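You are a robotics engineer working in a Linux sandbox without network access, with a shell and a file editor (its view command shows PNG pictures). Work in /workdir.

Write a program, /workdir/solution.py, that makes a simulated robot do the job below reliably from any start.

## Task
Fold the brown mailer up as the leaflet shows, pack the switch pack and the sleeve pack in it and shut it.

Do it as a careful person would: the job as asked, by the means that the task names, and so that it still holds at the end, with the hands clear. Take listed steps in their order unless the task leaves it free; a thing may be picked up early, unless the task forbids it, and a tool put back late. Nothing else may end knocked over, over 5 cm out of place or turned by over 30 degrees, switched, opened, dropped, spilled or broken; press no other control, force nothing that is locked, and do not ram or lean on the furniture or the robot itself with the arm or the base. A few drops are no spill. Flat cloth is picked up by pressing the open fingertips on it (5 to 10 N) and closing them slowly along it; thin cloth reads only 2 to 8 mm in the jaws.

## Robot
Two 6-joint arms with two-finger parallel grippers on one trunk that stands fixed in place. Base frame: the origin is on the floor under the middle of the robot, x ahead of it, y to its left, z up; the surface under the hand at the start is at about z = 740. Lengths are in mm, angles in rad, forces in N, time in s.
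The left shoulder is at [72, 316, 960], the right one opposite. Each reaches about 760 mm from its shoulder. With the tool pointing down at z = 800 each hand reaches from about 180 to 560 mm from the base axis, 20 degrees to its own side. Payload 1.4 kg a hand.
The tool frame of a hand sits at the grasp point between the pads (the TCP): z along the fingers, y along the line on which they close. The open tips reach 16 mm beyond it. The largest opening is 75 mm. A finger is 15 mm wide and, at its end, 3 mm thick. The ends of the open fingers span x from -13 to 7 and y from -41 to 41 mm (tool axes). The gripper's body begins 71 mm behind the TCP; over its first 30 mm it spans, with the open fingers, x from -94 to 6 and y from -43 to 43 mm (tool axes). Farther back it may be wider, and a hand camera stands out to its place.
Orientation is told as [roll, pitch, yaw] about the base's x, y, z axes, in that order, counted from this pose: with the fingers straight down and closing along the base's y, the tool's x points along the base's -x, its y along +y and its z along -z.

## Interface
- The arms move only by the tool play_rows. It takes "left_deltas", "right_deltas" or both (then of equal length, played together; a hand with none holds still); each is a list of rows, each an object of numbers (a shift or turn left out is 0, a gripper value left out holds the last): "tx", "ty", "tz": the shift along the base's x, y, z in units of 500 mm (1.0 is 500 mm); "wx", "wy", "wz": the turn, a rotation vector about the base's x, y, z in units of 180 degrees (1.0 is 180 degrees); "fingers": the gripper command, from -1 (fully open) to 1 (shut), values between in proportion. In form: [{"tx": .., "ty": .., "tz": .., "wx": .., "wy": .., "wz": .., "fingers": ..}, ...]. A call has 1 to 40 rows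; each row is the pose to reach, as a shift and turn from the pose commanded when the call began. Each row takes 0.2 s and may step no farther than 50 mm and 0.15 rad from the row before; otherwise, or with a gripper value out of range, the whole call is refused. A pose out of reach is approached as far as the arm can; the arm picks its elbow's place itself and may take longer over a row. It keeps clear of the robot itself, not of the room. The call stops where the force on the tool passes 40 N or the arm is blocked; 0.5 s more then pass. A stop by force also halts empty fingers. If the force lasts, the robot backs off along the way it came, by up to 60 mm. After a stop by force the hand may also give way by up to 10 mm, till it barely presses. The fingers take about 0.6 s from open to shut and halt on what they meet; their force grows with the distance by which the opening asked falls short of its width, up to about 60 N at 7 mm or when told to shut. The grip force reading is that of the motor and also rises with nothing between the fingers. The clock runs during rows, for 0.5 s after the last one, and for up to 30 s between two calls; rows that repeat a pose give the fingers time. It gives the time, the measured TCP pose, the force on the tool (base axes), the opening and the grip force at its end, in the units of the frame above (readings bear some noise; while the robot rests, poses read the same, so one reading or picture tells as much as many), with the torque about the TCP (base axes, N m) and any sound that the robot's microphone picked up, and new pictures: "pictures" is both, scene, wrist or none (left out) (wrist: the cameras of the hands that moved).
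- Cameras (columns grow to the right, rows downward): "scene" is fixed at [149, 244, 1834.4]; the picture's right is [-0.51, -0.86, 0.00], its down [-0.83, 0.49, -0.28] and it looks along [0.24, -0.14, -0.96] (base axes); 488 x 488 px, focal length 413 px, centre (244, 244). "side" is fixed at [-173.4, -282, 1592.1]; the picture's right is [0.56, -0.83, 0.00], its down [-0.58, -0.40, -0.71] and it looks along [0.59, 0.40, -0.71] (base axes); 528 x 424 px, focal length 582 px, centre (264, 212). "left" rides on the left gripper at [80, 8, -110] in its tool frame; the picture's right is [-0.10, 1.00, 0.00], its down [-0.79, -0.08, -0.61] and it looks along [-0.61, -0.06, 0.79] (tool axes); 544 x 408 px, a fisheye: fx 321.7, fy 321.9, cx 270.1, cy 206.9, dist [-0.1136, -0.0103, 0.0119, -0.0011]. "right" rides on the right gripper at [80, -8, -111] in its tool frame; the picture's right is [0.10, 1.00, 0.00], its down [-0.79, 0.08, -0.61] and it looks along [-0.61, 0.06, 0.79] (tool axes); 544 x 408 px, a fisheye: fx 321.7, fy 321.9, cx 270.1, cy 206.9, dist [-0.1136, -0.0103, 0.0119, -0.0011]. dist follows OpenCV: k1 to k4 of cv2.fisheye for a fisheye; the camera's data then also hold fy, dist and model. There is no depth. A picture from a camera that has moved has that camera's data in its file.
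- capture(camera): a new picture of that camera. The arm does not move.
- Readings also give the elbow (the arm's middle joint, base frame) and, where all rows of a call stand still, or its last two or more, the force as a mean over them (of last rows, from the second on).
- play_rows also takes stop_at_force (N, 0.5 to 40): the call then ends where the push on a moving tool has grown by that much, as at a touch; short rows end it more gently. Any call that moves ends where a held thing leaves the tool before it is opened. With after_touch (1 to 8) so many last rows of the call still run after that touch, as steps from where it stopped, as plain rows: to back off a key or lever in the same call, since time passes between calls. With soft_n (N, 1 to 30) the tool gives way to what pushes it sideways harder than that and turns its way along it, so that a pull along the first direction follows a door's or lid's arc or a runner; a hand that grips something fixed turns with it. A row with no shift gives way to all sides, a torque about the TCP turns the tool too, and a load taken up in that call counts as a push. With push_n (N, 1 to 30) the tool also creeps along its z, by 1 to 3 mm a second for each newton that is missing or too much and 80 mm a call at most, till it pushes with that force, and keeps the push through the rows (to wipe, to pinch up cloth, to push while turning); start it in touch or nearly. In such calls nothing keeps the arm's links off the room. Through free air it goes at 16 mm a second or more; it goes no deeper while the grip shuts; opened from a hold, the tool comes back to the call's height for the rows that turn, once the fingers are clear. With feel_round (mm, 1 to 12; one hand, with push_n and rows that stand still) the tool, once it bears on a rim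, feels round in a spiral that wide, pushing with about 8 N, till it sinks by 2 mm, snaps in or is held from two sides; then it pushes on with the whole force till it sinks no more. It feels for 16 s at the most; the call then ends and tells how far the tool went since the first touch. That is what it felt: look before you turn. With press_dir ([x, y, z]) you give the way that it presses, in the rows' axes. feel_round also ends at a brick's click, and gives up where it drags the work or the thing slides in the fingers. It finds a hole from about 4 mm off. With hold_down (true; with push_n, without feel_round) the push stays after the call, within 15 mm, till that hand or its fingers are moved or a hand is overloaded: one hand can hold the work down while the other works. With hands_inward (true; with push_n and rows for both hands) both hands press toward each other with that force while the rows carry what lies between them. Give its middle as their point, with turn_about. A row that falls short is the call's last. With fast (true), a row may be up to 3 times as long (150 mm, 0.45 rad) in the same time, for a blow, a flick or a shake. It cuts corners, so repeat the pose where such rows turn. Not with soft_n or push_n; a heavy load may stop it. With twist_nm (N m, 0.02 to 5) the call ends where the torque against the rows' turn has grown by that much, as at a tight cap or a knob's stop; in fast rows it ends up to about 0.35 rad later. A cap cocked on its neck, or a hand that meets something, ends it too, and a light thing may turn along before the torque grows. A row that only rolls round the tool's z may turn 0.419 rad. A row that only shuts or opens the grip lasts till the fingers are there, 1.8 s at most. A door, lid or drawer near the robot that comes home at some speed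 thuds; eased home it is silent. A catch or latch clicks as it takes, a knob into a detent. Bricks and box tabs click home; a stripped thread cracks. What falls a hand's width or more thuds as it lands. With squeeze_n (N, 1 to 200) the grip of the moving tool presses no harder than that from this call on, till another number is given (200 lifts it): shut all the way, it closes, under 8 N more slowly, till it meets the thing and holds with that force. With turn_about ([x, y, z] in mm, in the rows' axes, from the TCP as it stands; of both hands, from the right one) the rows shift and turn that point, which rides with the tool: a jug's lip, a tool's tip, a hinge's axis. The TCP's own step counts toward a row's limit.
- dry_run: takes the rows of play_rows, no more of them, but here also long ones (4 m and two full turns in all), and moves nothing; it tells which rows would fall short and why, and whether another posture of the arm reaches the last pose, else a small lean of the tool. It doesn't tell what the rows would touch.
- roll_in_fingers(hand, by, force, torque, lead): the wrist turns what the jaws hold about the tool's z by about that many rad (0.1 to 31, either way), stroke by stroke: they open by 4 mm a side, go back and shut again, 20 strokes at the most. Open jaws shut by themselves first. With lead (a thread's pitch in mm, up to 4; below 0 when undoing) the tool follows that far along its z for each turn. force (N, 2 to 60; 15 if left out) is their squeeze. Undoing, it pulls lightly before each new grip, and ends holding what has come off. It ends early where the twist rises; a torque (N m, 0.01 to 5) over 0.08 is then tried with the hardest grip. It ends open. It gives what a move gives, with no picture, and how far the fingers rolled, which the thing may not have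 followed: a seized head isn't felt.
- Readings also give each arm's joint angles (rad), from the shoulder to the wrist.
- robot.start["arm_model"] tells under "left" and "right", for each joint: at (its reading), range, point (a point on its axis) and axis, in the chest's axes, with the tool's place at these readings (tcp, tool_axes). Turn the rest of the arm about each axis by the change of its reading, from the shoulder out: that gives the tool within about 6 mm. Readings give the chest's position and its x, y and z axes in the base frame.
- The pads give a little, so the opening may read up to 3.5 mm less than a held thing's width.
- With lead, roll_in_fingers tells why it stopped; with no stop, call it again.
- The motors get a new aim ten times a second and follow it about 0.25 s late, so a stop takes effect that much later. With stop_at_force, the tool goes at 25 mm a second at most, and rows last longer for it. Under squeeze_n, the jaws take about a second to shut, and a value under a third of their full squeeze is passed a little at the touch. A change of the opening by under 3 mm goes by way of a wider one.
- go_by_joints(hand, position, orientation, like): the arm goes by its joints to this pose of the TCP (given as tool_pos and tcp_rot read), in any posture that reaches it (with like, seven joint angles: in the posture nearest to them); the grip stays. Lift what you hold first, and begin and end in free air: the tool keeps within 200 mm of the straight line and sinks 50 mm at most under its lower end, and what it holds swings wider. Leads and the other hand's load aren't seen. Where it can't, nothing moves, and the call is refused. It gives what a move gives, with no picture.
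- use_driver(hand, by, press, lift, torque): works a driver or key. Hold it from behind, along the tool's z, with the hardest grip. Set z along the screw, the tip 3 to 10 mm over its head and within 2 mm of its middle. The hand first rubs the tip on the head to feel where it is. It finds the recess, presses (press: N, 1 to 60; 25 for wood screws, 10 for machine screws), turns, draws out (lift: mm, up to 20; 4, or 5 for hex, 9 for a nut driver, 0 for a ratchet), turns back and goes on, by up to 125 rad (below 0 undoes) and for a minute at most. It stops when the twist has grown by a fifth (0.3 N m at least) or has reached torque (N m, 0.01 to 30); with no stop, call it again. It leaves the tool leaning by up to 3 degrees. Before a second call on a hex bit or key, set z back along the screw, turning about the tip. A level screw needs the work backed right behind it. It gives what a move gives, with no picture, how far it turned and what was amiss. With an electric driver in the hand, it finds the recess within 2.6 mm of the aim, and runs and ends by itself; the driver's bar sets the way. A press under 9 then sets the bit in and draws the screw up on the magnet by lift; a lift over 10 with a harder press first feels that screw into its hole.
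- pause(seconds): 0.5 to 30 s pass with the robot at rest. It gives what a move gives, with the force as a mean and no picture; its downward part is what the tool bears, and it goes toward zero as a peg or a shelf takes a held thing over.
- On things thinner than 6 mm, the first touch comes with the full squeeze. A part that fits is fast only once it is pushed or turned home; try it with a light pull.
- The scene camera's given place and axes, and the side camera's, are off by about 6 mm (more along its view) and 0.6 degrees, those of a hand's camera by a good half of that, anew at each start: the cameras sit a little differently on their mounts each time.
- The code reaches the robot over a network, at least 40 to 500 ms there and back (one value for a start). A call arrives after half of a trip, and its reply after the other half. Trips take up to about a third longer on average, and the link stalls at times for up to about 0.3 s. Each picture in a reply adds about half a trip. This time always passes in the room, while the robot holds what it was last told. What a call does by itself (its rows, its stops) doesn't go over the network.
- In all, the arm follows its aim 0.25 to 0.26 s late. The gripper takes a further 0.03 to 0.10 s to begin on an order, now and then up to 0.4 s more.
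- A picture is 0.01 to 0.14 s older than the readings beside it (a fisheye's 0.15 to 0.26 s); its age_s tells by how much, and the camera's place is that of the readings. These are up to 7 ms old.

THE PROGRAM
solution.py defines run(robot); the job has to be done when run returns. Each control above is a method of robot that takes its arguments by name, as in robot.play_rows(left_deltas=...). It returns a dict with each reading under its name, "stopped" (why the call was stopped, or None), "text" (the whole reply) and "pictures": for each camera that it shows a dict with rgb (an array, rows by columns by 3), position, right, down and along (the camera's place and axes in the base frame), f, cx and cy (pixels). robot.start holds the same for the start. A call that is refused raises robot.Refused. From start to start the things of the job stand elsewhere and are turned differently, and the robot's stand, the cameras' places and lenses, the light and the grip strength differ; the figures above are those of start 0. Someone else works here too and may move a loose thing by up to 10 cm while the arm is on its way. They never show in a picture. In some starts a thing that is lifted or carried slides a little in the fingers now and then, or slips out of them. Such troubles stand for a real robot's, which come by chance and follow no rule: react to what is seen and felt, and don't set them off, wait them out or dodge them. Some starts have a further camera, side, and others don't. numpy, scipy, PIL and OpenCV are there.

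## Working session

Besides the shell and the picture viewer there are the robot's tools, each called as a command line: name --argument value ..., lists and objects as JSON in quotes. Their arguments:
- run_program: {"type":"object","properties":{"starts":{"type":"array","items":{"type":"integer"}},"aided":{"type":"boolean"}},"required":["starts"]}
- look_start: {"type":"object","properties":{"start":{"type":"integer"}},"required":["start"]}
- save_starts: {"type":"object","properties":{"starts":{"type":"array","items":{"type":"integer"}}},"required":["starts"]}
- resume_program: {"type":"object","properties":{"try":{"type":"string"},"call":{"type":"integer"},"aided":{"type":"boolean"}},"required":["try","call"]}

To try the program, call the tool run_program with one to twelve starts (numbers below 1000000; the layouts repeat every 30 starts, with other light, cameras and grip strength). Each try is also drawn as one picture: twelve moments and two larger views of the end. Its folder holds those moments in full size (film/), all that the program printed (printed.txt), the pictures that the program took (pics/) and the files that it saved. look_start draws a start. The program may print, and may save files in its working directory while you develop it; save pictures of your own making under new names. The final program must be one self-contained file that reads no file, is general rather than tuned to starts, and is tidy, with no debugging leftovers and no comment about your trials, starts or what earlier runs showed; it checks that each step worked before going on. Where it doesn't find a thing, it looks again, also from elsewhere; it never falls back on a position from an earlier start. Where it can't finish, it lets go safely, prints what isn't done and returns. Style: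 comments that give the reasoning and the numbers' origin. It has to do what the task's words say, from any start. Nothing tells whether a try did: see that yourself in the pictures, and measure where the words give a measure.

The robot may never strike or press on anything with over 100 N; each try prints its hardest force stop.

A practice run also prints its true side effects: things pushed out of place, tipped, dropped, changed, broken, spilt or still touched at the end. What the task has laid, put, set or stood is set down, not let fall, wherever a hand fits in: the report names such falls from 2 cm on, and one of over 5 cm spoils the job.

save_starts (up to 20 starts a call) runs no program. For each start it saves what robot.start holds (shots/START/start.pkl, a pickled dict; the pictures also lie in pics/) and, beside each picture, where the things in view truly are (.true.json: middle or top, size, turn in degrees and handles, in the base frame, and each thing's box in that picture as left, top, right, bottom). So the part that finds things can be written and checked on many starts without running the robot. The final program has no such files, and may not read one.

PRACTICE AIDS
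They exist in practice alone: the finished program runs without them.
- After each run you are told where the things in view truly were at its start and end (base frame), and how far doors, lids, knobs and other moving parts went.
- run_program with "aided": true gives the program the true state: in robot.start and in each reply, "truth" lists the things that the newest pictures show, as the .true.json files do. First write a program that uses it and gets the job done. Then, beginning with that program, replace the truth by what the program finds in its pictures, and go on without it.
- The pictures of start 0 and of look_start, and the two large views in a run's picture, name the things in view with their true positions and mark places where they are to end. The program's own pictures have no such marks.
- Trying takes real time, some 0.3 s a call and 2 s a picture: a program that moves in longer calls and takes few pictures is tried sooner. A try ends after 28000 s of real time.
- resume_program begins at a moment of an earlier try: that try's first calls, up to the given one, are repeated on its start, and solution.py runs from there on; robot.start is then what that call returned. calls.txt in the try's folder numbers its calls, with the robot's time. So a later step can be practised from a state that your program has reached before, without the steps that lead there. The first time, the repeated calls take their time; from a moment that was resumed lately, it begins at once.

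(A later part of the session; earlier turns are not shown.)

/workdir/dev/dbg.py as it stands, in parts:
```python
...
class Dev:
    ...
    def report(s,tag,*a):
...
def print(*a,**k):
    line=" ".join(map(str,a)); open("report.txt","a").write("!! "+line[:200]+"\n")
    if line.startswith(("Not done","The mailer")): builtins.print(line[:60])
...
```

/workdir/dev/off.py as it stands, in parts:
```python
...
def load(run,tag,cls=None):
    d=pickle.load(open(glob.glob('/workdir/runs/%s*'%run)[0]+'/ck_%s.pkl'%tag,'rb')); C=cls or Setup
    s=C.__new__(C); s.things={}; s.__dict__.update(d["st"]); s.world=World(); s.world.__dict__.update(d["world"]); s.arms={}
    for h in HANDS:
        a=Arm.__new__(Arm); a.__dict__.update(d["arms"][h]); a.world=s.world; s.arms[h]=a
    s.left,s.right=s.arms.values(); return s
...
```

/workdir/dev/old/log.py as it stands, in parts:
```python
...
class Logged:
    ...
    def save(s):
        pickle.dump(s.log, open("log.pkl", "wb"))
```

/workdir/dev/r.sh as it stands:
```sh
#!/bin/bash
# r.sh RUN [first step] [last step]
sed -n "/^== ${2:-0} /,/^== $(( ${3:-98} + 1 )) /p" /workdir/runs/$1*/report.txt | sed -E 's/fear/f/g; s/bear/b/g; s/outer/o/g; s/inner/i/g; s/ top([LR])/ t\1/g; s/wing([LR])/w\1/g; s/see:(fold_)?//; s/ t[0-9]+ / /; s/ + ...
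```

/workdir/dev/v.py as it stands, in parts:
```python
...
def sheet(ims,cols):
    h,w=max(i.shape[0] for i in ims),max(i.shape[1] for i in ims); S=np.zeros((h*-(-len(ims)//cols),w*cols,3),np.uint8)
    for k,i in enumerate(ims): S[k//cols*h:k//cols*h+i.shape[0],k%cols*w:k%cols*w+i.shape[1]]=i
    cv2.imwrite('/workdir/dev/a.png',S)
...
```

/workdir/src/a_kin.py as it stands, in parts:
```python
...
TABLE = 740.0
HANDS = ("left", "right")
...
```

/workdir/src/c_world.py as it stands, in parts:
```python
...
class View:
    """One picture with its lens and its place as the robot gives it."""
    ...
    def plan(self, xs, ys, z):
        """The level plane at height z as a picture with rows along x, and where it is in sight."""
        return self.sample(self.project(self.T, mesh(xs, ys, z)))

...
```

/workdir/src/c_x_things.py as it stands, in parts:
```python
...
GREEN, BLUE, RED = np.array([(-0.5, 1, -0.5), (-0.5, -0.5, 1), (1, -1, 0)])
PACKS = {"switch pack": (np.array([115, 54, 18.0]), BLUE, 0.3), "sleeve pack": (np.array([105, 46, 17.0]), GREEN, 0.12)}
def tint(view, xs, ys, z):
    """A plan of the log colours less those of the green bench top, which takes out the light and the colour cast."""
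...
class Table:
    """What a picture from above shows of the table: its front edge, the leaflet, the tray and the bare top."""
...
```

run_program --starts '[37,46,48,50,32,34,36,39]' --aided true

```text
start 37: the program ran to its end; ended at 1067 s after 457 calls; force stops 2, the hardest at 40 N; side effects: none; picture: runs/079_start37/film.png
truly, at the start (base frame, mm): brown mailer middle [353.0, -45.0, 742.0], turned -119.0 degrees; switch pack middle [373.0, -377.0, 749.0], turned -31.0 degrees; brown mailer inside top [357.0, -47.0, 743.0], turned -119.0 degrees; sleeve pack middle [332.0, 332.0, 748.0], turned -18.0 degrees; brown mailer left front ear middle [333.0, 97.0, 742.0], turned to -0.0 degrees (shut 90.0, open 0.0); brown mailer front wall middle [277.0, -4.0, 742.0], turned to -0.0 degrees (shut 90.0, open 0.0); brown mailer left outer wall middle [413.0, 64.0, 742.0], turned to -0.0 degrees (shut 90.0, open 0.0); brown mailer left wall top middle [429.0, 93.0, 742.0], turned to -0.0 degrees (shut 90.0, open 0.0); brown mailer left inner wall middle [445.0, 123.0, 742.0], turned to -0.0 degrees (shut 90.0, open 0.0); brown mailer right wall top middle [278.0, -184.0, 742.0], turned to -0.0 degrees (shut 90.0, open 0.0); brown mailer right back ear middle [373.0, -187.0, 742.0], turned to -0.0 degrees (shut 90.0, open 0.0); brown mailer right inner wall middle [262.0, -213.0, 742.0], turned to -0.0 degrees (shut 90.0, open 0.0); brown mailer right outer wall middle [294.0, -154.0, 742.0], turned to -0.0 degrees (shut 90.0, open 0.0); brown mailer left back ear middle [483.0, 15.0, 742.0], turned to -0.0 degrees (shut 90.0, open 0.0); brown mailer right lid wing middle [455.0, -220.0, 742.0], turned to -0.0 degrees (shut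 90.0, open 0.0); brown mailer back wall middle [430.0, -87.0, 742.0], turned to -0.0 degrees (shut 90.0, open 0.0)
truly, at the end (base frame, mm): brown mailer middle [408.0, 3.0, 741.0], turned -91.0 degrees; scrap tray middle [405.0, -540.0, 754.0], turned -90.0 degrees; rusty switch middle [310.0, -650.0, 744.0], turned -85.0 degrees; switch lead middle [455.0, -637.0, 742.0]; brown mailer right wall top middle [406.0, -88.0, 803.0], turned to 89.5 degrees (shut 90.0, open 0.0); brown mailer left wall top middle [410.0, 93.0, 803.0], turned to 89.5 degrees (shut 90.0, open 0.0); bright switch middle [450.0, -675.0, 744.0], turned -96.0 degrees; brown mailer right outer wall middle [406.0, -91.0, 772.0], turned to 89.5 degrees (shut 90.0, open 0.0); brown mailer left outer wall middle [410.0, 96.0, 772.0], turned to 89.5 degrees (shut 90.0, open 0.0); brown mailer right inner wall middle [406.0, -84.0, 773.0], turned to 89.8 degrees (shut 90.0, open 0.0); brown mailer right lid wing middle [407.0, -79.0, 778.0], turned to 90.4 degrees (shut 90.0, open 0.0); brown mailer left inner wall middle [410.0, 89.0, 773.0], turned to 89.9 degrees (shut 90.0, open 0.0); brown mailer front wall middle [351.0, 4.0, 772.0], turned to 89.1 degrees (shut 90.0, open 0.0); brown mailer tuck flap middle [354.0, 4.0, 771.0], turned to 88.1 degrees (shut 90.0, open 0.0); brown mailer lid middle [409.0, 3.0, 800.0], turned to 91.4 degrees (shut 90.0, open 0.0)
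truly, parts that move: brown mailer left front ear turns from 90 (shut) to 0 (open) degrees: -0 at the start, -25.2 to 158.8 on the way, 89.5 at the end; brown mailer front wall turns from 90 (shut) to 0 (open) degrees: -0 at the start, -0 to 148.2 on the way, 89.1 at the end; brown mailer left outer wall turns from 90 (shut) to 0 (open) degrees: -0 at the start, -0.5 to 90.4 on the way, 89.5 at the end; brown mailer left wall top turns from 90 (shut) to 0 (open) degrees: -0 at the start, -0.9 to 98 on the way, 89.5 at the end; brown mailer left inner wall turns from 90 (shut) to 0 (open) degrees: -0 at the start, -0 to 110.6 on the way, 89.9 at the end; brown mailer right wall top turns from 90 (shut) to 0 (open) degrees: -0 at the start, -0.8 to 98.4 on the way, 89.5 at the end; brown mailer right back ear turns from 90 (shut) to 0 (open) degrees: -0 at the start, -24.5 to 145.5 on the way, 89.5 at the end; brown mailer right inner wall turns from 90 (shut) to 0 (open) degrees: -0 at the start, -0 to 111.2 on the way, 89.8 at the end
The mailer is folded, packed and shut.

start 46: the program ran to its end; ended at 1219 s after 494 calls; force stops 0; side effects: none; picture: runs/079_start46/film.png
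truly, at the start (base frame, mm): brown mailer middle [485.0, 55.0, 742.0], turned 30.0 degrees; switch pack middle [375.0, -273.0, 749.0], turned -75.0 degrees; brown mailer inside top [483.0, 58.0, 743.0], turned 30.0 degrees; sleeve pack middle [465.0, 409.0, 748.0], turned -170.0 degrees; brown mailer left inner wall middle [319.0, -40.0, 742.0], turned to -0.0 degrees (shut 90.0, open 0.0); brown mailer left wall top middle [348.0, -24.0, 742.0], turned to -0.0 degrees (shut 90.0, open 0.0); brown mailer left outer wall middle [377.0, -7.0, 742.0], turned to -0.0 degrees (shut 90.0, open 0.0); brown mailer left front ear middle [428.0, -77.0, 742.0], turned to -0.0 degrees (shut 90.0, open 0.0); brown mailer left lid wing middle [308.0, 153.0, 742.0], turned to -0.0 degrees (shut 90.0, open 0.0); brown mailer left back ear middle [342.0, 72.0, 742.0], turned to -0.0 degrees (shut 90.0, open 0.0); brown mailer lid middle [399.0, 204.0, 742.0], turned to 0.0 degrees (shut 90.0, open 0.0); brown mailer tuck flap middle [358.0, 275.0, 741.0], turned to 0.0 degrees (shut 90.0, open 0.0); brown mailer back wall middle [441.0, 130.0, 742.0], turned to -0.0 degrees (shut 90.0, open 0.0); brown mailer front wall middle [528.0, -20.0, 742.0], turned to -0.0 degrees (shut 90.0, open 0.0); brown mailer right lid wing middle [489.0, 257.0, 742.0], turned to -0.0 degrees (shut 90.0, open 0.0); brown mailer right back ear middle [542.0, 186.0, 742.0], turned to -0.0 degrees (shut 90.0, open 0.0)
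truly, at the end (base frame, mm): brown mailer middle [434.0, -12.0, 741.0], turned -93.0 degrees; scrap tray middle [505.0, -540.0, 754.0], turned -90.0 degrees; rusty switch middle [410.0, -650.0, 744.0], turned -85.0 degrees; brown mailer right wall top middle [429.0, -102.0, 803.0], turned to 84.7 degrees (shut 90.0, open 0.0); brown mailer right outer wall middle [429.0, -105.0, 772.0], turned to 89.6 degrees (shut 90.0, open 0.0); brown mailer left wall top middle [440.0, 78.0, 803.0], turned to 86.4 degrees (shut 90.0, open 0.0); brown mailer right inner wall middle [429.0, -98.0, 773.0], turned to 94.6 degrees (shut 90.0, open 0.0); brown mailer right lid wing middle [430.0, -93.0, 778.0], turned to 92.9 degrees (shut 90.0, open 0.0); brown mailer left outer wall middle [440.0, 81.0, 772.0], turned to 89.6 degrees (shut 90.0, open 0.0); brown mailer left inner wall middle [439.0, 74.0, 773.0], turned to 92.9 degrees (shut 90.0, open 0.0); switch lead middle [555.0, -637.0, 742.0]; bright switch middle [550.0, -675.0, 744.0], turned -96.0 degrees; brown mailer front wall middle [377.0, -9.0, 772.0], turned to 89.0 degrees (shut 90.0, open 0.0); brown mailer tuck flap middle [381.0, -9.0, 771.0], turned to 88.2 degrees (shut 90.0, open 0.0); brown mailer lid middle [435.0, -12.0, 800.0], turned to 91.4 degrees (shut 90.0, open 0.0)
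truly, parts that move: brown mailer left inner wall turns from 90 (shut) to 0 (open) degrees: -0 at the start, -0.1 to 110.1 on the way, 92.9 at the end; brown mailer left wall top turns from 90 (shut) to 0 (open) degrees: -0 at the start, -0.8 to 98 on the way, 86.4 at the end; brown mailer left outer wall turns from 90 (shut) to 0 (open) degrees: -0 at the start, -0.1 to 90 on the way, 89.6 at the end; brown mailer left front ear turns from 90 (shut) to 0 (open) degrees: -0 at the start, -24.1 to 154.4 on the way, 89.5 at the end; brown mailer left lid wing turns from 90 (shut) to 0 (open) degrees: -0 at the start, -37 to 153 on the way, 91.4 at the end; brown mailer left back ear turns from 90 (shut) to 0 (open) degrees: -0 at the start, -22.3 to 144.6 on the way, 89.5 at the end; brown mailer lid turns from 90 (shut) to 0 (open) degrees: 0 at the start, -22.7 to 91.4 on the way, 91.4 at the end; brown mailer tuck flap turns from 90 (shut) to 0 (open) degrees: 0 at the start, -4.1 to 115.7 on the way, 88.2 at the end
The mailer is folded, packed and shut.

start 48: the program ran to its end; ended at 1105 s after 485 calls; force stops 0; side effects: none; picture: runs/079_start48/film.png
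truly, at the start (base frame, mm): brown mailer middle [418.0, -23.0, 741.0], turned -71.0 degrees; switch pack middle [401.0, -322.0, 749.0], turned 151.0 degrees; brown mailer inside top [422.0, -22.0, 743.0], turned -71.0 degrees; sleeve pack middle [480.0, 284.0, 748.0], turned -64.0 degrees; brown mailer right front ear middle [373.0, -160.0, 741.0], turned to -0.0 degrees (shut 90.0, open 0.0); brown mailer right wall top middle [468.0, -173.0, 741.0], turned to 0.0 degrees (shut 90.0, open 0.0); brown mailer right outer wall middle [457.0, -141.0, 741.0], turned to -0.0 degrees (shut 90.0, open 0.0); brown mailer right inner wall middle [479.0, -205.0, 741.0], turned to 0.0 degrees (shut 90.0, open 0.0); brown mailer front wall middle [336.0, -51.0, 741.0], turned to 0.0 degrees (shut 90.0, open 0.0); brown mailer right back ear middle [536.0, -105.0, 741.0], turned to 0.0 degrees (shut 90.0, open 0.0); brown mailer back wall middle [500.0, 4.0, 741.0], turned to -0.0 degrees (shut 90.0, open 0.0); brown mailer left front ear middle [300.0, 58.0, 741.0], turned to -0.0 degrees (shut 90.0, open 0.0); brown mailer right lid wing middle [615.0, -67.0, 741.0], turned to 0.0 degrees (shut 90.0, open 0.0); brown mailer left outer wall middle [378.0, 94.0, 741.0], turned to -0.0 degrees (shut 90.0, open 0.0); brown mailer lid middle [581.0, 31.0, 741.0], turned to -0.0 degrees (shut 90.0, open 0.0); brown mailer left wall top middle [368.0, 126.0, 741.0], turned to 0.0 degrees (shut 90.0, open 0.0)
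truly, at the end (base frame, mm): brown mailer middle [430.0, -10.0, 741.0], turned -92.0 degrees; scrap tray middle [505.0, -590.0, 754.0], turned -90.0 degrees; brown mailer right wall top middle [426.0, -101.0, 803.0], turned to 89.1 degrees (shut 90.0, open 0.0); rusty switch middle [410.0, -700.0, 744.0], turned -85.0 degrees; brown mailer right outer wall middle [426.0, -104.0, 772.0], turned to 89.5 degrees (shut 90.0, open 0.0); brown mailer left wall top middle [433.0, 80.0, 803.0], turned to 86.8 degrees (shut 90.0, open 0.0); brown mailer right inner wall middle [426.0, -97.0, 773.0], turned to 90.2 degrees (shut 90.0, open 0.0); brown mailer right lid wing middle [427.0, -92.0, 778.0], turned to 90.7 degrees (shut 90.0, open 0.0); brown mailer left outer wall middle [433.0, 83.0, 772.0], turned to 89.6 degrees (shut 90.0, open 0.0); brown mailer left inner wall middle [433.0, 76.0, 773.0], turned to 92.5 degrees (shut 90.0, open 0.0); switch lead middle [555.0, -687.0, 742.0]; brown mailer front wall middle [373.0, -8.0, 772.0], turned to 89.1 degrees (shut 90.0, open 0.0); brown mailer tuck flap middle [376.0, -8.0, 771.0], turned to 88.3 degrees (shut 90.0, open 0.0); brown mailer lid middle [430.0, -10.0, 800.0], turned to 91.3 degrees (shut 90.0, open 0.0)
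truly, parts that move: brown mailer right front ear turns from 90 (shut) to 0 (open) degrees: -0 at the start, -28.9 to 150 on the way, 89.5 at the end; brown mailer right wall top turns from 90 (shut) to 0 (open) degrees: 0 at the start, -1 to 98.4 on the way, 89.1 at the end; brown mailer right outer wall turns from 90 (shut) to 0 (open) degrees: -0 at the start, -8.5 to 90.3 on the way, 89.5 at the end; brown mailer right inner wall turns from 90 (shut) to 0 (open) degrees: 0 at the start, 0 to 111.9 on the way, 90.2 at the end; brown mailer front wall turns from 90 (shut) to 0 (open) degrees: 0 at the start, -0.1 to 148 on the way, 89.1 at the end; brown mailer right back ear turns from 90 (shut) to 0 (open) degrees: 0 at the start, -26.8 to 144.6 on the way, 89.5 at the end; brown mailer back wall turns from 90 (shut) to 0 (open) degrees: -0 at the start, -0.1 to 147.2 on the way, 91.2 at the end; brown mailer left front ear turns from 90 (shut) to 0 (open) degrees: -0 at the start, -25.1 to 158.8 on the way, 89.5 at the end
The mailer is folded, packed and shut.

start 50: the program ran to its end; ended at 546 s after 236 calls; force stops 0; side effects: none; picture: runs/079_start50/film.png
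truly, at the start (base frame, mm): brown mailer middle [412.0, -38.0, 742.0], turned -31.0 degrees; switch pack middle [489.0, -235.0, 749.0], turned -5.0 degrees; brown mailer inside top [414.0, -35.0, 743.0], turned -31.0 degrees; sleeve pack middle [613.0, 317.0, 748.0], turned 130.0 degrees; rusty switch middle [410.0, -650.0, 744.0], turned -85.0 degrees; scrap tray middle [505.0, -540.0, 754.0], turned -90.0 degrees; switch lead middle [555.0, -637.0, 742.0]; bright switch middle [550.0, -675.0, 744.0], turned -96.0 degrees; brown mailer right front ear middle [465.0, -171.0, 742.0], turned to -0.0 degrees (shut 90.0, open 0.0); brown mailer left lid wing middle [412.0, 164.0, 742.0], turned to 0.0 degrees (shut 90.0, open 0.0)
truly, at the end (base frame, mm): brown mailer middle [368.0, -9.0, 741.0], turned -91.0 degrees; switch pack middle [429.0, -290.0, 749.0], turned -6.0 degrees; brown mailer inside top [372.0, -9.0, 743.0], turned -91.0 degrees; sleeve pack middle [520.0, 395.0, 748.0], turned 142.0 degrees; brown mailer left inner wall middle [371.0, 182.0, 742.0], turned to 0.1 degrees (shut 90.0, open 0.0); brown mailer left wall top middle [371.0, 149.0, 742.0], turned to -0.1 degrees (shut 90.0, open 0.0); brown mailer left outer wall middle [370.0, 115.0, 742.0], turned to 0.1 degrees (shut 90.0, open 0.0); brown mailer left front ear middle [327.0, 88.0, 777.0], turned to 76.2 degrees (shut 90.0, open 0.0); brown mailer left back ear middle [412.0, 82.0, 777.0], turned to 87.0 degrees (shut 90.0, open 0.0); brown mailer left lid wing middle [470.0, 93.0, 850.0], turned to -17.8 degrees (shut 90.0, open 0.0); brown mailer front wall middle [302.0, -8.0, 770.0], turned to 71.4 degrees (shut 90.0, open 0.0); brown mailer back wall middle [434.0, -10.0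, 771.0], turned to 71.3 degrees (shut 90.0, open 0.0); brown mailer lid middle [462.0, -10.0, 851.0], turned to -0.3 degrees (shut 90.0, open 0.0); brown mailer right inner wall middle [365.0, -200.0, 742.0], turned to 0.1 degrees (shut 90.0, open 0.0); brown mailer right front ear middle [324.0, -98.0, 777.0], turned to 89.2 degrees (shut 90.0, open 0.0); brown mailer tuck flap middle [488.0, -11.0, 929.0], turned to 0.2 degrees (shut 90.0, open 0.0)
truly, parts that move: brown mailer right front ear turns from 90 (shut) to 0 (open) degrees: -0 at the start, -27.9 to 150.2 on the way, 89.2 at the end; brown mailer left lid wing turns from 90 (shut) to 0 (open) degrees: 0 at the start, -35.1 to 0.1 on the way, -17.8 at the end; brown mailer front wall turns from 90 (shut) to 0 (open) degrees: -0 at the start, -0.1 to 147.6 on the way, 71.4 at the end; brown mailer left front ear turns from 90 (shut) to 0 (open) degrees: -0 at the start, -23.4 to 157.7 on the way, 76.2 at the end; brown mailer back wall turns from 90 (shut) to 0 (open) degrees: -0.1 at the start, -0.1 to 147.2 on the way, 71.3 at the end; brown mailer right outer wall turns from 90 (shut) to 0 (open) degrees: -0 at the start, -7.3 to 0.6 on the way, 0.1 at the end; brown mailer right back ear turns from 90 (shut) to 0 (open) degrees: -0 at the start, -26.6 to 143.3 on the way, 85.1 at the end; brown mailer right wall top turns from 90 (shut) to 0 (open) degrees: -0 at the start, -0.8 to 2 on the way, -0.2 at the end
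Not done: fold the right side wall; fold the left side wall;

start 32: the program ran to its end; ended at 1159 s after 462 calls; force stops 1, the hardest at 40 N; side effects: none; picture: runs/079_start32/film.png
truly, at the start (base frame, mm): brown mailer middle [422.0, 14.0, 741.0], turned -83.0 degrees; switch pack middle [360.0, -340.0, 749.0], turned -102.0 degrees; brown mailer inside top [426.0, 14.0, 743.0], turned -83.0 degrees; sleeve pack middle [382.0, 327.0, 748.0], turned -140.0 degrees; brown mailer left front ear middle [323.0, 117.0, 741.0], turned to -0.0 degrees (shut 90.0, open 0.0); brown mailer right front ear middle [351.0, -111.0, 741.0], turned to -0.0 degrees (shut 90.0, open 0.0); brown mailer left outer wall middle [407.0, 137.0, 741.0], turned to -0.0 degrees (shut 90.0, open 0.0); brown mailer front wall middle [336.0, 3.0, 741.0], turned to 0.0 degrees (shut 90.0, open 0.0); brown mailer left wall top middle [402.0, 170.0, 741.0], turned to 0.0 degrees (shut 90.0, open 0.0); brown mailer right outer wall middle [438.0, -110.0, 741.0], turned to -0.0 degrees (shut 90.0, open 0.0); brown mailer left inner wall middle [398.0, 203.0, 741.0], turned to 0.0 degrees (shut 90.0, open 0.0); brown mailer right wall top middle [442.0, -143.0, 741.0], turned to 0.0 degrees (shut 90.0, open 0.0); brown mailer right inner wall middle [446.0, -176.0, 741.0], turned to 0.0 degrees (shut 90.0, open 0.0); brown mailer left back ear middle [493.0, 138.0, 741.0], turned to 0.0 degrees (shut 90.0, open 0.0); brown mailer right back ear middle [521.0, -90.0, 741.0], turned to 0.0 degrees (shut 90.0, open 0.0); brown mailer back wall middle [509.0, 24.0, 741.0], turned to -0.0 degrees (shut 90.0, open 0.0)
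truly, at the end (base frame, mm): brown mailer middle [411.0, 3.0, 741.0], turned -90.0 degrees; scrap tray middle [505.0, -540.0, 754.0], turned -90.0 degrees; rusty switch middle [410.0, -650.0, 744.0], turned -85.0 degrees; brown mailer left wall top middle [411.0, 93.0, 803.0], turned to 89.7 degrees (shut 90.0, open 0.0); brown mailer right wall top middle [411.0, -88.0, 803.0], turned to 86.1 degrees (shut 90.0, open 0.0); brown mailer left outer wall middle [410.0, 96.0, 772.0], turned to 89.5 degrees (shut 90.0, open 0.0); brown mailer right outer wall middle [411.0, -91.0, 772.0], turned to 89.6 degrees (shut 90.0, open 0.0); brown mailer left inner wall middle [411.0, 89.0, 773.0], turned to 89.6 degrees (shut 90.0, open 0.0); brown mailer right inner wall middle [411.0, -84.0, 773.0], turned to 93.2 degrees (shut 90.0, open 0.0); switch lead middle [555.0, -637.0, 742.0]; bright switch middle [550.0, -675.0, 744.0], turned -96.0 degrees; brown mailer front wall middle [354.0, 2.0, 772.0], turned to 89.1 degrees (shut 90.0, open 0.0); brown mailer tuck flap middle [357.0, 2.0, 771.0], turned to 88.2 degrees (shut 90.0, open 0.0); brown mailer lid middle [411.0, 3.0, 800.0], turned to 91.4 degrees (shut 90.0, open 0.0)
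truly, parts that move: brown mailer left front ear turns from 90 (shut) to 0 (open) degrees: -0 at the start, -25.2 to 156.7 on the way, 89.5 at the end; brown mailer right front ear turns from 90 (shut) to 0 (open) degrees: -0 at the start, -29.6 to 146.2 on the way, 89.5 at the end; brown mailer left outer wall turns from 90 (shut) to 0 (open) degrees: -0 at the start, -0.2 to 90.4 on the way, 89.5 at the end; brown mailer front wall turns from 90 (shut) to 0 (open) degrees: 0 at the start, 0 to 148.2 on the way, 89.1 at the end; brown mailer left wall top turns from 90 (shut) to 0 (open) degrees: 0 at the start, -0.9 to 98.9 on the way, 89.7 at the end; brown mailer right outer wall turns from 90 (shut) to 0 (open) degrees: -0 at the start, -8.6 to 90.2 on the way, 89.6 at the end; brown mailer left inner wall turns from 90 (shut) to 0 (open) degrees: 0 at the start, -1.6 to 110.4 on the way, 89.6 at the end; brown mailer right wall top turns from 90 (shut) to 0 (open) degrees: 0 at the start, -0.9 to 98.3 on the way, 86.1 at the end
The mailer is folded, packed and shut.

start 34: the program ran to its end; ended at 1159 s after 476 calls; force stops 0; side effects: none; picture: runs/079_start34/film.png
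truly, at the start (base frame, mm): brown mailer middle [432.0, 13.0, 742.0], turned -140.0 degrees; switch pack middle [452.0, -385.0, 749.0], turned -118.0 degrees; brown mailer inside top [434.0, 10.0, 743.0], turned -140.0 degrees; sleeve pack middle [316.0, 304.0, 748.0], turned 176.0 degrees; brown mailer right inner wall middle [285.0, -109.0, 742.0], turned to -0.0 degrees (shut 90.0, open 0.0); brown mailer right wall top middle [310.0, -88.0, 742.0], turned to -0.0 degrees (shut 90.0, open 0.0); brown mailer right outer wall middle [336.0, -66.0, 742.0], turned to -0.0 degrees (shut 90.0, open 0.0); brown mailer right back ear middle [398.0, -127.0, 742.0], turned to -0.0 degrees (shut 90.0, open 0.0); brown mailer right front ear middle [289.0, 5.0, 742.0], turned to -0.0 degrees (shut 90.0, open 0.0); brown mailer right lid wing middle [462.0, -187.0, 742.0], turned to -0.0 degrees (shut 90.0, open 0.0); brown mailer front wall middle [376.0, 79.0, 742.0], turned to -0.0 degrees (shut 90.0, open 0.0); brown mailer back wall middle [487.0, -54.0, 742.0], turned to -0.0 degrees (shut 90.0, open 0.0); brown mailer lid middle [542.0, -120.0, 742.0], turned to 0.0 degrees (shut 90.0, open 0.0); brown mailer left front ear middle [465.0, 152.0, 742.0], turned to -0.0 degrees (shut 90.0, open 0.0); brown mailer tuck flap middle [594.0, -183.0, 741.0], turned to 0.0 degrees (shut 90.0, open 0.0); brown mailer left outer wall middle [527.0, 92.0, 742.0], turned to -0.0 degrees (shut 90.0, open 0.0)
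truly, at the end (base frame, mm): brown mailer middle [407.0, -14.0, 741.0], turned -96.0 degrees; scrap tray middle [455.0, -640.0, 754.0], turned -90.0 degrees; brown mailer right wall top middle [398.0, -104.0, 803.0], turned to 89.0 degrees (shut 90.0, open 0.0); brown mailer right outer wall middle [398.0, -107.0, 772.0], turned to 89.5 degrees (shut 90.0, open 0.0); brown mailer right inner wall middle [399.0, -100.0, 773.0], turned to 90.4 degrees (shut 90.0, open 0.0); brown mailer left wall top middle [416.0, 76.0, 803.0], turned to 89.1 degrees (shut 90.0, open 0.0); brown mailer left outer wall middle [416.0, 79.0, 772.0], turned to 89.5 degrees (shut 90.0, open 0.0); brown mailer left inner wall middle [415.0, 72.0, 773.0], turned to 90.2 degrees (shut 90.0, open 0.0); brown mailer left lid wing middle [415.0, 67.0, 778.0], turned to 90.5 degrees (shut 90.0, open 0.0); rusty switch middle [360.0, -750.0, 744.0], turned -85.0 degrees; brown mailer lid middle [407.0, -14.0, 800.0], turned to 91.3 degrees (shut 90.0, open 0.0); brown mailer front wall middle [350.0, -8.0, 772.0], turned to 89.1 degrees (shut 90.0, open 0.0); brown mailer tuck flap middle [353.0, -9.0, 771.0], turned to 88.2 degrees (shut 90.0, open 0.0); switch lead middle [505.0, -737.0, 742.0]
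truly, parts that move: brown mailer right inner wall turns from 90 (shut) to 0 (open) degrees: -0 at the start, -0 to 110.6 on the way, 90.4 at the end; brown mailer right wall top turns from 90 (shut) to 0 (open) degrees: -0 at the start, -1 to 98.4 on the way, 89 at the end; brown mailer right outer wall turns from 90 (shut) to 0 (open) degrees: -0 at the start, -7.6 to 90.4 on the way, 89.5 at the end; brown mailer right back ear turns from 90 (shut) to 0 (open) degrees: -0 at the start, -27.8 to 142.9 on the way, 89.5 at the end; brown mailer right front ear turns from 90 (shut) to 0 (open) degrees: -0 at the start, -28.1 to 152.2 on the way, 89.5 at the end; brown mailer right lid wing turns from 90 (shut) to 0 (open) degrees: -0 at the start, -0 to 151.9 on the way, 90.4 at the end; brown mailer front wall turns from 90 (shut) to 0 (open) degrees: -0 at the start, -0 to 147.8 on the way, 89.1 at the end; brown mailer back wall turns from 90 (shut) to 0 (open) degrees: -0 at the start, -0.1 to 147.6 on the way, 91.1 at the end
The mailer is folded, packed and shut.

start 36: the program ran to its end; ended at 1135 s after 476 calls; force stops 0; side effects: none; picture: runs/079_start36/film.png
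truly, at the start (base frame, mm): brown mailer middle [483.0, 35.0, 742.0], turned -38.0 degrees; switch pack middle [423.0, -254.0, 749.0], turned 81.0 degrees; brown mailer inside top [486.0, 38.0, 743.0], turned -38.0 degrees; sleeve pack middle [446.0, 407.0, 748.0], turned -13.0 degrees; brown mailer left inner wall middle [333.0, 153.0, 742.0], turned to -0.0 degrees (shut 90.0, open 0.0); brown mailer left wall top middle [359.0, 132.0, 742.0], turned to -0.0 degrees (shut 90.0, open 0.0); brown mailer left outer wall middle [386.0, 111.0, 742.0], turned to -0.0 degrees (shut 90.0, open 0.0); brown mailer left front ear middle [340.0, 38.0, 742.0], turned to -0.0 degrees (shut 90.0, open 0.0); brown mailer left back ear middle [446.0, 173.0, 742.0], turned to -0.0 degrees (shut 90.0, open 0.0); brown mailer front wall middle [430.0, -34.0, 742.0], turned to -0.0 degrees (shut 90.0, open 0.0); brown mailer left lid wing middle [508.0, 235.0, 742.0], turned to -0.0 degrees (shut 90.0, open 0.0); brown mailer back wall middle [537.0, 103.0, 742.0], turned to -0.0 degrees (shut 90.0, open 0.0); brown mailer right front ear middle [521.0, -104.0, 742.0], turned to -0.0 degrees (shut 90.0, open 0.0); brown mailer lid middle [590.0, 170.0, 742.0], turned to 0.0 degrees (shut 90.0, open 0.0); brown mailer right outer wall middle [581.0, -42.0, 742.0], turned to -0.0 degrees (shut 90.0, open 0.0); brown mailer tuck flap middle [640.0, 235.0, 741.0], turned to 0.0 degrees (shut 90.0, open 0.0)
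truly, at the end (base frame, mm): brown mailer middle [425.0, 1.0, 741.0], turned -90.0 degrees; scrap tray middle [455.0, -590.0, 754.0], turned -90.0 degrees; rusty switch middle [360.0, -700.0, 744.0], turned -85.0 degrees; brown mailer left wall top middle [426.0, 92.0, 803.0], turned to 89.9 degrees (shut 90.0, open 0.0); brown mailer right wall top middle [424.0, -89.0, 803.0], turned to 81.3 degrees (shut 90.0, open 0.0); brown mailer left outer wall middle [426.0, 95.0, 772.0], turned to 89.5 degrees (shut 90.0, open 0.0); brown mailer right outer wall middle [424.0, -92.0, 772.0], turned to 89.6 degrees (shut 90.0, open 0.0); brown mailer left inner wall middle [426.0, 88.0, 773.0], turned to 89.5 degrees (shut 90.0, open 0.0); brown mailer right inner wall middle [424.0, -85.0, 774.0], turned to 98.0 degrees (shut 90.0, open 0.0); switch lead middle [505.0, -687.0, 742.0]; bright switch middle [500.0, -725.0, 744.0], turned -96.0 degrees; brown mailer front wall middle [368.0, 2.0, 772.0], turned to 89.1 degrees (shut 90.0, open 0.0); brown mailer tuck flap middle [371.0, 2.0, 771.0], turned to 88.2 degrees (shut 90.0, open 0.0); brown mailer lid middle [425.0, 1.0, 800.0], turned to 91.3 degrees (shut 90.0, open 0.0)
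truly, parts that move: brown mailer left inner wall turns from 90 (shut) to 0 (open) degrees: -0 at the start, -0 to 111 on the way, 89.5 at the end; brown mailer left wall top turns from 90 (shut) to 0 (open) degrees: -0 at the start, -0.9 to 99 on the way, 89.9 at the end; brown mailer left outer wall turns from 90 (shut) to 0 (open) degrees: -0 at the start, -0.9 to 90.2 on the way, 89.5 at the end; brown mailer left front ear turns from 90 (shut) to 0 (open) degrees: -0 at the start, -24.7 to 154.7 on the way, 89.5 at the end; brown mailer left back ear turns from 90 (shut) to 0 (open) degrees: -0 at the start, -24.5 to 146.6 on the way, 89.5 at the end; brown mailer front wall turns from 90 (shut) to 0 (open) degrees: -0 at the start, -0 to 148 on the way, 89.1 at the end; brown mailer left lid wing turns from 90 (shut) to 0 (open) degrees: -0 at the start, -36.5 to 153.5 on the way, 91.5 at the end; brown mailer back wall turns from 90 (shut) to 0 (open) degrees: -0 at the start, -0.1 to 147.5 on the way, 91.1 at the end
The mailer is folded, packed and shut.

start 39: the program ran to its end; ended at 1253 s after 452 calls; force stops 0; side effects: none; picture: runs/079_start39/film.png
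truly, at the start (base frame, mm): brown mailer middle [428.0, -3.0, 742.0], turned -19.0 degrees; switch pack middle [414.0, -225.0, 749.0], turned 155.0 degrees; brown mailer inside top [430.0, 0.0, 743.0], turned -19.0 degrees; sleeve pack middle [356.0, 388.0, 748.0], turned -178.0 degrees; brown mailer left back ear middle [348.0, 115.0, 742.0], turned to -0.0 degrees (shut 90.0, open 0.0); brown mailer left wall top middle [279.0, 49.0, 742.0], turned to -0.0 degrees (shut 90.0, open 0.0); brown mailer left outer wall middle [311.0, 37.0, 742.0], turned to -0.0 degrees (shut 90.0, open 0.0); brown mailer left inner wall middle [248.0, 60.0, 742.0], turned to -0.0 degrees (shut 90.0, open 0.0); brown mailer left lid wing middle [387.0, 194.0, 742.0], turned to -0.0 degrees (shut 90.0, open 0.0); brown mailer back wall middle [457.0, 79.0, 742.0], turned to -0.0 degrees (shut 90.0, open 0.0); brown mailer left front ear middle [291.0, -46.0, 742.0], turned to -0.0 degrees (shut 90.0, open 0.0); brown mailer lid middle [485.0, 159.0, 742.0], turned to 0.0 degrees (shut 90.0, open 0.0); brown mailer front wall middle [400.0, -85.0, 742.0], turned to -0.0 degrees (shut 90.0, open 0.0); brown mailer tuck flap middle [512.0, 237.0, 741.0], turned to 0.0 degrees (shut 90.0, open 0.0); scrap tray middle [455.0, -540.0, 754.0], turned -90.0 degrees; brown mailer right back ear middle [565.0, 40.0, 742.0], turned to -0.0 degrees (shut 90.0, open 0.0)
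truly, at the end (base frame, mm): brown mailer middle [410.0, 9.0, 741.0], turned -92.0 degrees; scrap tray middle [455.0, -540.0, 754.0], turned -90.0 degrees; rusty switch middle [360.0, -650.0, 744.0], turned -85.0 degrees; brown mailer left wall top middle [413.0, 99.0, 803.0], turned to 88.0 degrees (shut 90.0, open 0.0); brown mailer right wall top middle [408.0, -81.0, 803.0], turned to 90.1 degrees (shut 90.0, open 0.0); switch lead middle [505.0, -637.0, 742.0]; brown mailer right front ear middle [374.0, -80.0, 772.0], turned to 89.5 degrees (shut 90.0, open 0.0); brown mailer left outer wall middle [413.0, 102.0, 772.0], turned to 89.5 degrees (shut 90.0, open 0.0); brown mailer right outer wall middle [407.0, -85.0, 772.0], turned to 89.5 degrees (shut 90.0, open 0.0); brown mailer left inner wall middle [413.0, 95.0, 773.0], turned to 91.3 degrees (shut 90.0, open 0.0); brown mailer right inner wall middle [408.0, -78.0, 773.0], turned to 89.3 degrees (shut 90.0, open 0.0); brown mailer right lid wing middle [409.0, -73.0, 778.0], turned to 91.3 degrees (shut 90.0, open 0.0); bright switch middle [500.0, -675.0, 744.0], turned -96.0 degrees; brown mailer front wall middle [352.0, 11.0, 772.0], turned to 86.1 degrees (shut 90.0, open 0.0); brown mailer tuck flap middle [356.0, 10.0, 771.0], turned to 88.2 degrees (shut 90.0, open 0.0); brown mailer lid middle [411.0, 9.0, 800.0], turned to 91.3 degrees (shut 90.0, open 0.0)
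truly, parts that move: brown mailer left back ear turns from 90 (shut) to 0 (open) degrees: -0 at the start, -22.6 to 144.7 on the way, 89.5 at the end; brown mailer left wall top turns from 90 (shut) to 0 (open) degrees: -0 at the start, -0.8 to 98.2 on the way, 88 at the end; brown mailer left outer wall turns from 90 (shut) to 0 (open) degrees: -0 at the start, -0.9 to 90.3 on the way, 89.5 at the end; brown mailer left inner wall turns from 90 (shut) to 0 (open) degrees: -0 at the start, -0 to 109.8 on the way, 91.3 at the end; brown mailer left lid wing turns from 90 (shut) to 0 (open) degrees: -0 at the start, -37.5 to 152.9 on the way, 90.7 at the end; brown mailer back wall turns from 90 (shut) to 0 (open) degrees: -0 at the start, -0.1 to 147.1 on the way, 91.1 at the end; brown mailer left front ear turns from 90 (shut) to 0 (open) degrees: -0 at the start, -24.2 to 156.3 on the way, 89.5 at the end; brown mailer lid turns from 90 (shut) to 0 (open) degrees: 0 at the start, -22.1 to 91.3 on the way, 91.3 at the end
The mailer is folded, packed and shut.
```

```bash
cd /workdir; cat > dev/t.sh <<'E'
#!/bin/bash
# troubles of a batch
cd /workdir; for d in runs/$1*/; do grep '^!!\|MOVED\|FAIL' $d/report.txt | grep -v 'heard: click\|The mailer is folded' | sed "s|^|${d:9:-1} |; s/(the readings.*//; s/; the commanded.*//" | cut -c1-170; done
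E
bash dev/t.sh 079; bash dev/r.sh 079_start50 3 10 | cut -c1-170
```

```text
start32 !!    # 126 stopped in row 6 (right hand): the force on the tool passed its limit at 40 N 
start37 !!    # 117 stopped in row 5 (right hand): the force on the tool passed its limit at 40 N 
start37 !!    # 222 stopped in row 18 (right hand): the force on the tool passed its limit at 40 N 
start37 !!    # 223 stopped in row 7 (right hand): the held thing left the tool
start50 100 t159 MOVED:approach  | 393,38,36 e(5,-10,-2) 
start50 !!    # 231 right hand out of reach, approached as far as the arm can: row 16 (row 16: the arm would meet the other arm; short by 5.0 mm and 0.0 rad)
start50 !! fold the right side wall: right hand out of reach, approached as far as the arm can: row 16 (row 16: the arm would meet the other arm; short by 5.0 mm and 0.0 
start50 !!    # 232 left hand out of reach, approached as far as the arm can: row 5 (row 5: the arm would meet the other arm; short by 12.0 mm and 0.0 rad)
start50 !! fold the right side wall: left hand out of reach, approached as far as the arm can: row 5 (row 5: the arm would meet the other arm; short by 12.0 mm and 0.0 ra
start50 !!    # 233 right hand out of reach, approached as far as the arm can: row 1 (row 1: the arm would meet the other arm; short by 4.0 mm and 0.017 rad)
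start50 !! fold the right side wall: right hand out of reach, approached as far as the arm can: row 1 (row 1: the arm would meet the other arm; short by 4.0 mm and 0.017 
start50 !!    # 234 left hand out of reach, approached as far as the arm can: row 1 (row 1: the arm would meet the other arm; short by 17.0 mm and 0.035 rad)
start50 !! fold the right side wall: left hand out of reach, approached as far as the arm can: row 1 (row 1: the arm would meet the other arm; short by 17.0 mm and 0.035 
start50 !! Not done: fold the right side wall; fold the left side wall; pack the switch pack; pack the sleeve pack; fold the tuck flap; fold the left wing; fold the right
start50 !!    # 235 left hand out of reach, approached as far as the arm can: row 1 (row 1: the arm would meet the other arm; short by 18.0 mm and 0.07 rad)
start50 !! clear the left hand: left hand out of reach, approached as far as the arm can: row 1 (row 1: the arm would meet the other arm; short by 18.0 mm and 0.07 rad)
== 3 lay the switch pack aside
60 end 414,-48,57 e(2,-10,-2)  sw(431,-288,749),0
ck 61 t91
== 4 lay the sleeve pack aside
83 end 414,-48,57 e(2,-10,-2) 
ck 84 t130
== 5 fold the back wall
91 drag 0.95 416,23,29 e(5,-11,-2)  sl(520,395,748),0
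98 drag 0.91 393,37,36 e(5,-11,-2) 
100 MOVED:approach 393,38,36 e(5,-10,-2) 
102 approach 0.90 392,37,36 e(4,-11,-2) 
107 pry 0.93 392,39,36 e(4,-9,-2) 
109 pry 0.96 394,41,36 e(5,-7,-2) bL=32
118 top L (60,100,31) m(-14,-2,1) op2.7 394,41,36 e(26,-2,24) back=146 bL=-20 bR=-21 lid=-9 wL=-31
125 wall 0.87 410,43,19 e(4,-11,-2) bL=4 bR=-13/-0 wL=-18
ck 126 t239
== 6 lift the front wall
133 drag 0.93 442,24,18 e(4,-12,-1) bR=-13/-0
138 pry 0.98 442,25,18 e(4,-11,-2) bR=-13/-0
140 pry 1.00 443,24,18 e(5,-12,-1) bR=-13/-1 fR=37/42
152 wall 0.95 441,10,7 e(3,-12,-1) fR=18
ck 153 t300
== 7 fold the front wall
158 wall 0.87 441,10,7 e(3,-12,-1) back=76 front=52
165 top L (-25,117,31) m(3,-1,2) op2.4 441,10,7 e(1,-13,-1) fL=-22 fR=-24 front=147 oR=-3
172 wall 0.85 443,12,6 e(3,-11,-2) fL=-4 fR=-5/18 front=72
ck 173 t364
== 8 fold the left ears
181 drag 0.89 408,1,-1 e(4,-10,-2) fR=-4/18 oR=0
188 ears 0.92 406,2,-1 e(3,-10,-2) fR=-4/18 front=76 lid=-0
192 top L (43,66,30) m(2,5,-1) op0.4 406,2,-1 e(3,-9,-2) back=73 bL=146
198 top L (-41,64,28) m(0,3,-4) op0.4 406,2,-1 e(2,-9,-2) bL=88 fL=157
202 ears 0.91 406,1,-1 e(2,-10,-2) fL=94/88 fR=-4/18
ck 203 t443
== 9 fold the right ears
211 ears 0.82 408,-0,-1 e(3,-11,-2) fL=94/87 fR=-4/18
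215 top R (44,-65,32) m(2,-4,0) op0.0 408,-0,-1 e(3,-11,-2) bR=143
221 top R (-40,-62,32) m(2,-1,0) op0.0 408,-0,-1 e(3,-12,-2) bR=85 fR=149
225 ears 0.93 408,0,-1 e(4,-12,-2) fL=94/87 fR=90
ck 226 t513
== 10 fold the right side wall
!!    # 231 right hand out of reach, approached as far as the arm can: row 16 (row 16: the arm would meet the other arm; short by 5.0 mm and 0.0 rad)
!! fold the right side wall: right hand out of reach, approached as far as the arm can: row 16 (row 16: the arm would meet the other arm; short by 5.0 mm and 0.0 rad)
!!    # 232 left hand out of reach, approached as far as the arm can: row 5 (row 5: the arm would meet the other arm; short by 12.0 mm and 0.0 rad)
!! fold the right side wall: left hand out of reach, approached as far as the arm can: row 5 (row 5: the arm would meet the other arm; short by 12.0 mm and 0.0 rad)
!!    # 233 right hand out of reach, approached as far as the arm can: row 1 (row 1: the arm would meet the other arm; short by 4.0 mm and 0.017 rad)
!! fold the right side wall: right hand out of reach, approached as far as the arm can: row 1 (row 1: the arm would meet the other arm; short by 4.0 mm and 0.017 rad)
!!    # 234 left hand out of reach, approached as far as the arm can: row 1 (row 1: the arm would meet the other arm; short by 17.0 mm and 0.035 rad)
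!! fold the right side wall: left hand out of reach, approached as far as the arm can: row 1 (row 1: the arm would meet the other arm; short by 17.0 mm and 0.035 rad)
234 end 408,0,-1 e(4,-12,-2) fL=94/87
!! Not done: fold the right side wall; fold the left side wall; pack the switch pack; pack the sleeve pack; fold the tuck flap; fold the left wing; fold the right wing; c
!!    # 235 left hand out of reach, approached as far as the arm can: row 1 (row 1: the arm would meet the other arm; short by 18.0 mm and 0.07 rad)
!! clear the left hand: left hand out of reach, approached as far as the arm can: row 1 (row 1: the arm would meet the other arm; short by 18.0 mm and 0.07 rad)
```

```bash
cd /workdir; ls runs/079_start50/film | tail -4; grep -E '^(22[6-9]|23[0-2]) ' runs/079_start50/joints.txt | awk -F'|' '{print $1,$8,$9}'; python3 -c "
from PIL import Image
im=Image.open('runs/079_start50/film.png'); print(im.size); w,h=im.size; im.crop((0,int(h*0.58),w,h)).save('dev/a.png')"
```

```text
08_352s.png
09_387s.png
10_455s.png
11_546s.png
227 l 11   miss   0.24  -0.21   1.29   q   0.46   0.20   2.47  -0.01   1.03  -1.05
228 l 19   miss   0.82  -0.85   0.10   q   0.24   0.59   1.90   0.50   1.33  -0.59
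229 r 30   miss   5.14  -4.28  10.54   q   0.82   1.13   0.81   1.06   1.54  -0.46
231 l 24   miss  14.66  -7.69 -54.06   q   0.26   0.57   2.05   0.38   1.37  -0.57
231 r 24   miss   4.67   3.42 -61.80   q   0.90   1.03   1.13   0.85   1.54  -0.39
232 l  5   miss -41.63  -0.85 -28.06   q   0.26   0.50   2.11   0.52   1.34  -0.57
(1280, 1000)
```

View /workdir/dev/a.png

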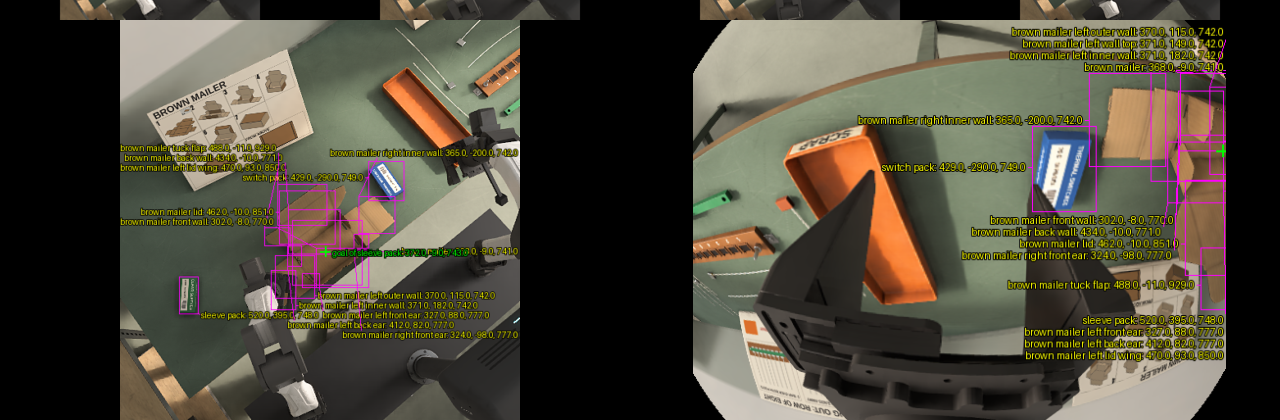

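```bash
cd /workdir/dev; python3 - <<'E'
from v import *
for d in sorted(glob.glob('/workdir/runs/07[79]*')):
    c=pickle.load(open(d+'/ck_s5.pkl','rb')); t=c['st']['tab']; print(d[-10:],t['edge'],t['ends'],round(t['near']),t['back'][:2],len(t['tray']),t['tray'][:,1].max() if len(t['tray']) else None,[c['arms'][h].get('bound') for h in HANDS],[c['st']['packs'][n][:2,3].round() for n in PACKS])
c=pickle.load(open('/workdir/runs/079_start50/ck_s3.pkl','rb')); v=View.__new__(View); v.__dict__.update(c['overview'][0]); t=Table(v)
light,seen=tint(v,t.xs,t.ys,TABLE); light=cv2.blur(light,(3,3)); top = (light @ GREEN > -0.045) & (abs(light @ RED) < 0.12) & (light.mean(2) < 0.4)
vote = np.where(top, 1, -1) * (seen & (light @ RED < 0.2))
sheet([cv2.resize(x[::-1,::-1],None,fx=2,fy=2) for x in (v.plan(t.xs,t.ys,TABLE)[0][...,::-1].astype(np.uint8),np.dstack([(vote*100+128).astype(np.uint8)]*3))],2)
print(light[60,20:140:8].round(2).T)
E
```

```text
077_start0 185.0 [-705.  605.] 613 [ 0.97 -0.24] 420 -450.0 [np.float64(655.0), 670] [array([ 545., -355.]), array([446., 498.])]
77_start19 280.0 [-750.  505.] 789 [1.   0.03] 18 -580.0 [np.float64(555.0), 670] [array([ 559., -394.]), array([440., 415.])]
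77_start35 170.0 [-525.  485.] 655 [1.   0.07] 279 -530.0 [np.float64(535.0), 670] [array([ 330., -370.]), array([455., 400.])]
77_start42 175.0 [-750.  660.] 615 [ 1.   -0.09] 335 -380.0 [670, 670] [array([ 510., -310.]), array([285., 475.])]
77_start61 285.0 [-750.  655.] 778 [ 1.   -0.07] 395 -400.0 [670, 670] [array([ 545., -325.]), array([475., 414.])]
077_start8 280.0 [-745.  450.] 785 [1. 0.] 426 -600.0 [525, 670] [array([ 376., -464.]), array([540., 355.])]
79_start32 275.0 [-750.  560.] 751 [1.   0.09] 179 -490.0 [np.float64(620.0), 670] [array([ 360., -400.]), array([385., 385.])]
79_start34 240.0 [-750.  465.] 715 [ 0.99 -0.12] 419 -590.0 [525, 670] [array([ 469., -378.]), array([325., 385.])]
79_start36 225.0 [-750.  500.] 701 [ 1.   -0.05] 0 None [np.float64(555.0), 670] [array([ 385., -400.]), array([436., 406.])]
79_start37 180.0 [-750.  560.] 670 [1.   0.02] 380 -490.0 [np.float64(615.0), 670] [array([ 374., -376.]), array([340., 385.])]
79_start39 220.0 [-485.  555.] 714 [ 1.   -0.09] 170 -500.0 [np.float64(605.0), 670] [array([ 405., -370.]), array([352., 384.])]
79_start46 270.0 [-750.  560.] 759 [0.99 0.1 ] 366 -490.0 [np.float64(610.0), 670] [array([ 355., -400.]), array([457., 412.])]
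79_start48 270.0 [-530.  515.] 736 [0.99 0.16] 243 -540.0 [np.float64(570.0), 670] [array([ 405., -370.]), array([505., 370.])]
79_start50 285.0 [-300.  545.] 728 [ 0.98 -0.21] 222 -520.0 [np.float64(605.0), 525] [array([ 419., -298.]), array([545., 370.])]
[[ 0.    0.14  0.56  1.06 -0.43 -0.05  0.52  0.5   0.46  0.4   0.36  0.31  0.77  0.71  0.66]
 [ 0.   -0.6  -0.17  0.46 -0.72 -0.08  0.5   0.48  0.44  0.39  0.35  0.31  0.45  0.37  0.32]
 [ 0.   -1.03 -0.47  0.05 -0.79 -0.08  0.47  0.46  0.42  0.36  0.32  0.28  0.29  0.16  0.13]]
```

View /workdir/dev/a.png

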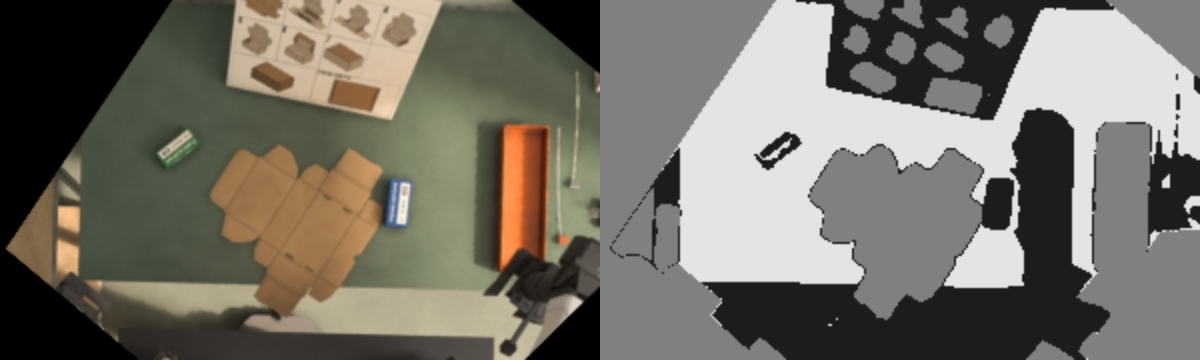

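```bash
cd /workdir/dev; python3 - <<'E'
from v import *
ims=[]
for r in ('079_start36','077_start19','079_start39','079_start32','079_start48','077_start35'):
    c=pickle.load(open('/workdir/runs/%s/ck_s3.pkl'%r,'rb')); v=View.__new__(View); v.__dict__.update(c['overview'][0]); t=Table(v)
    light,seen=tint(v,t.xs,t.ys,TABLE); light=cv2.blur(light,(3,3))
    a=v.plan(t.xs,t.ys,TABLE)[0][...,::-1].astype(np.uint8); a[~seen]//=3
    chroma=(light @ GREEN > -0.045) & (abs(light @ RED) < 0.12)&seen
    b=np.dstack([chroma*(light.mean(2)>0.4),chroma,light@RED>0.65]).astype(np.uint8)*200
    ims+=[a[::-1,::-1],b[::-1,::-1]]
sheet(ims,4)
E
```

```text
(no output)
```

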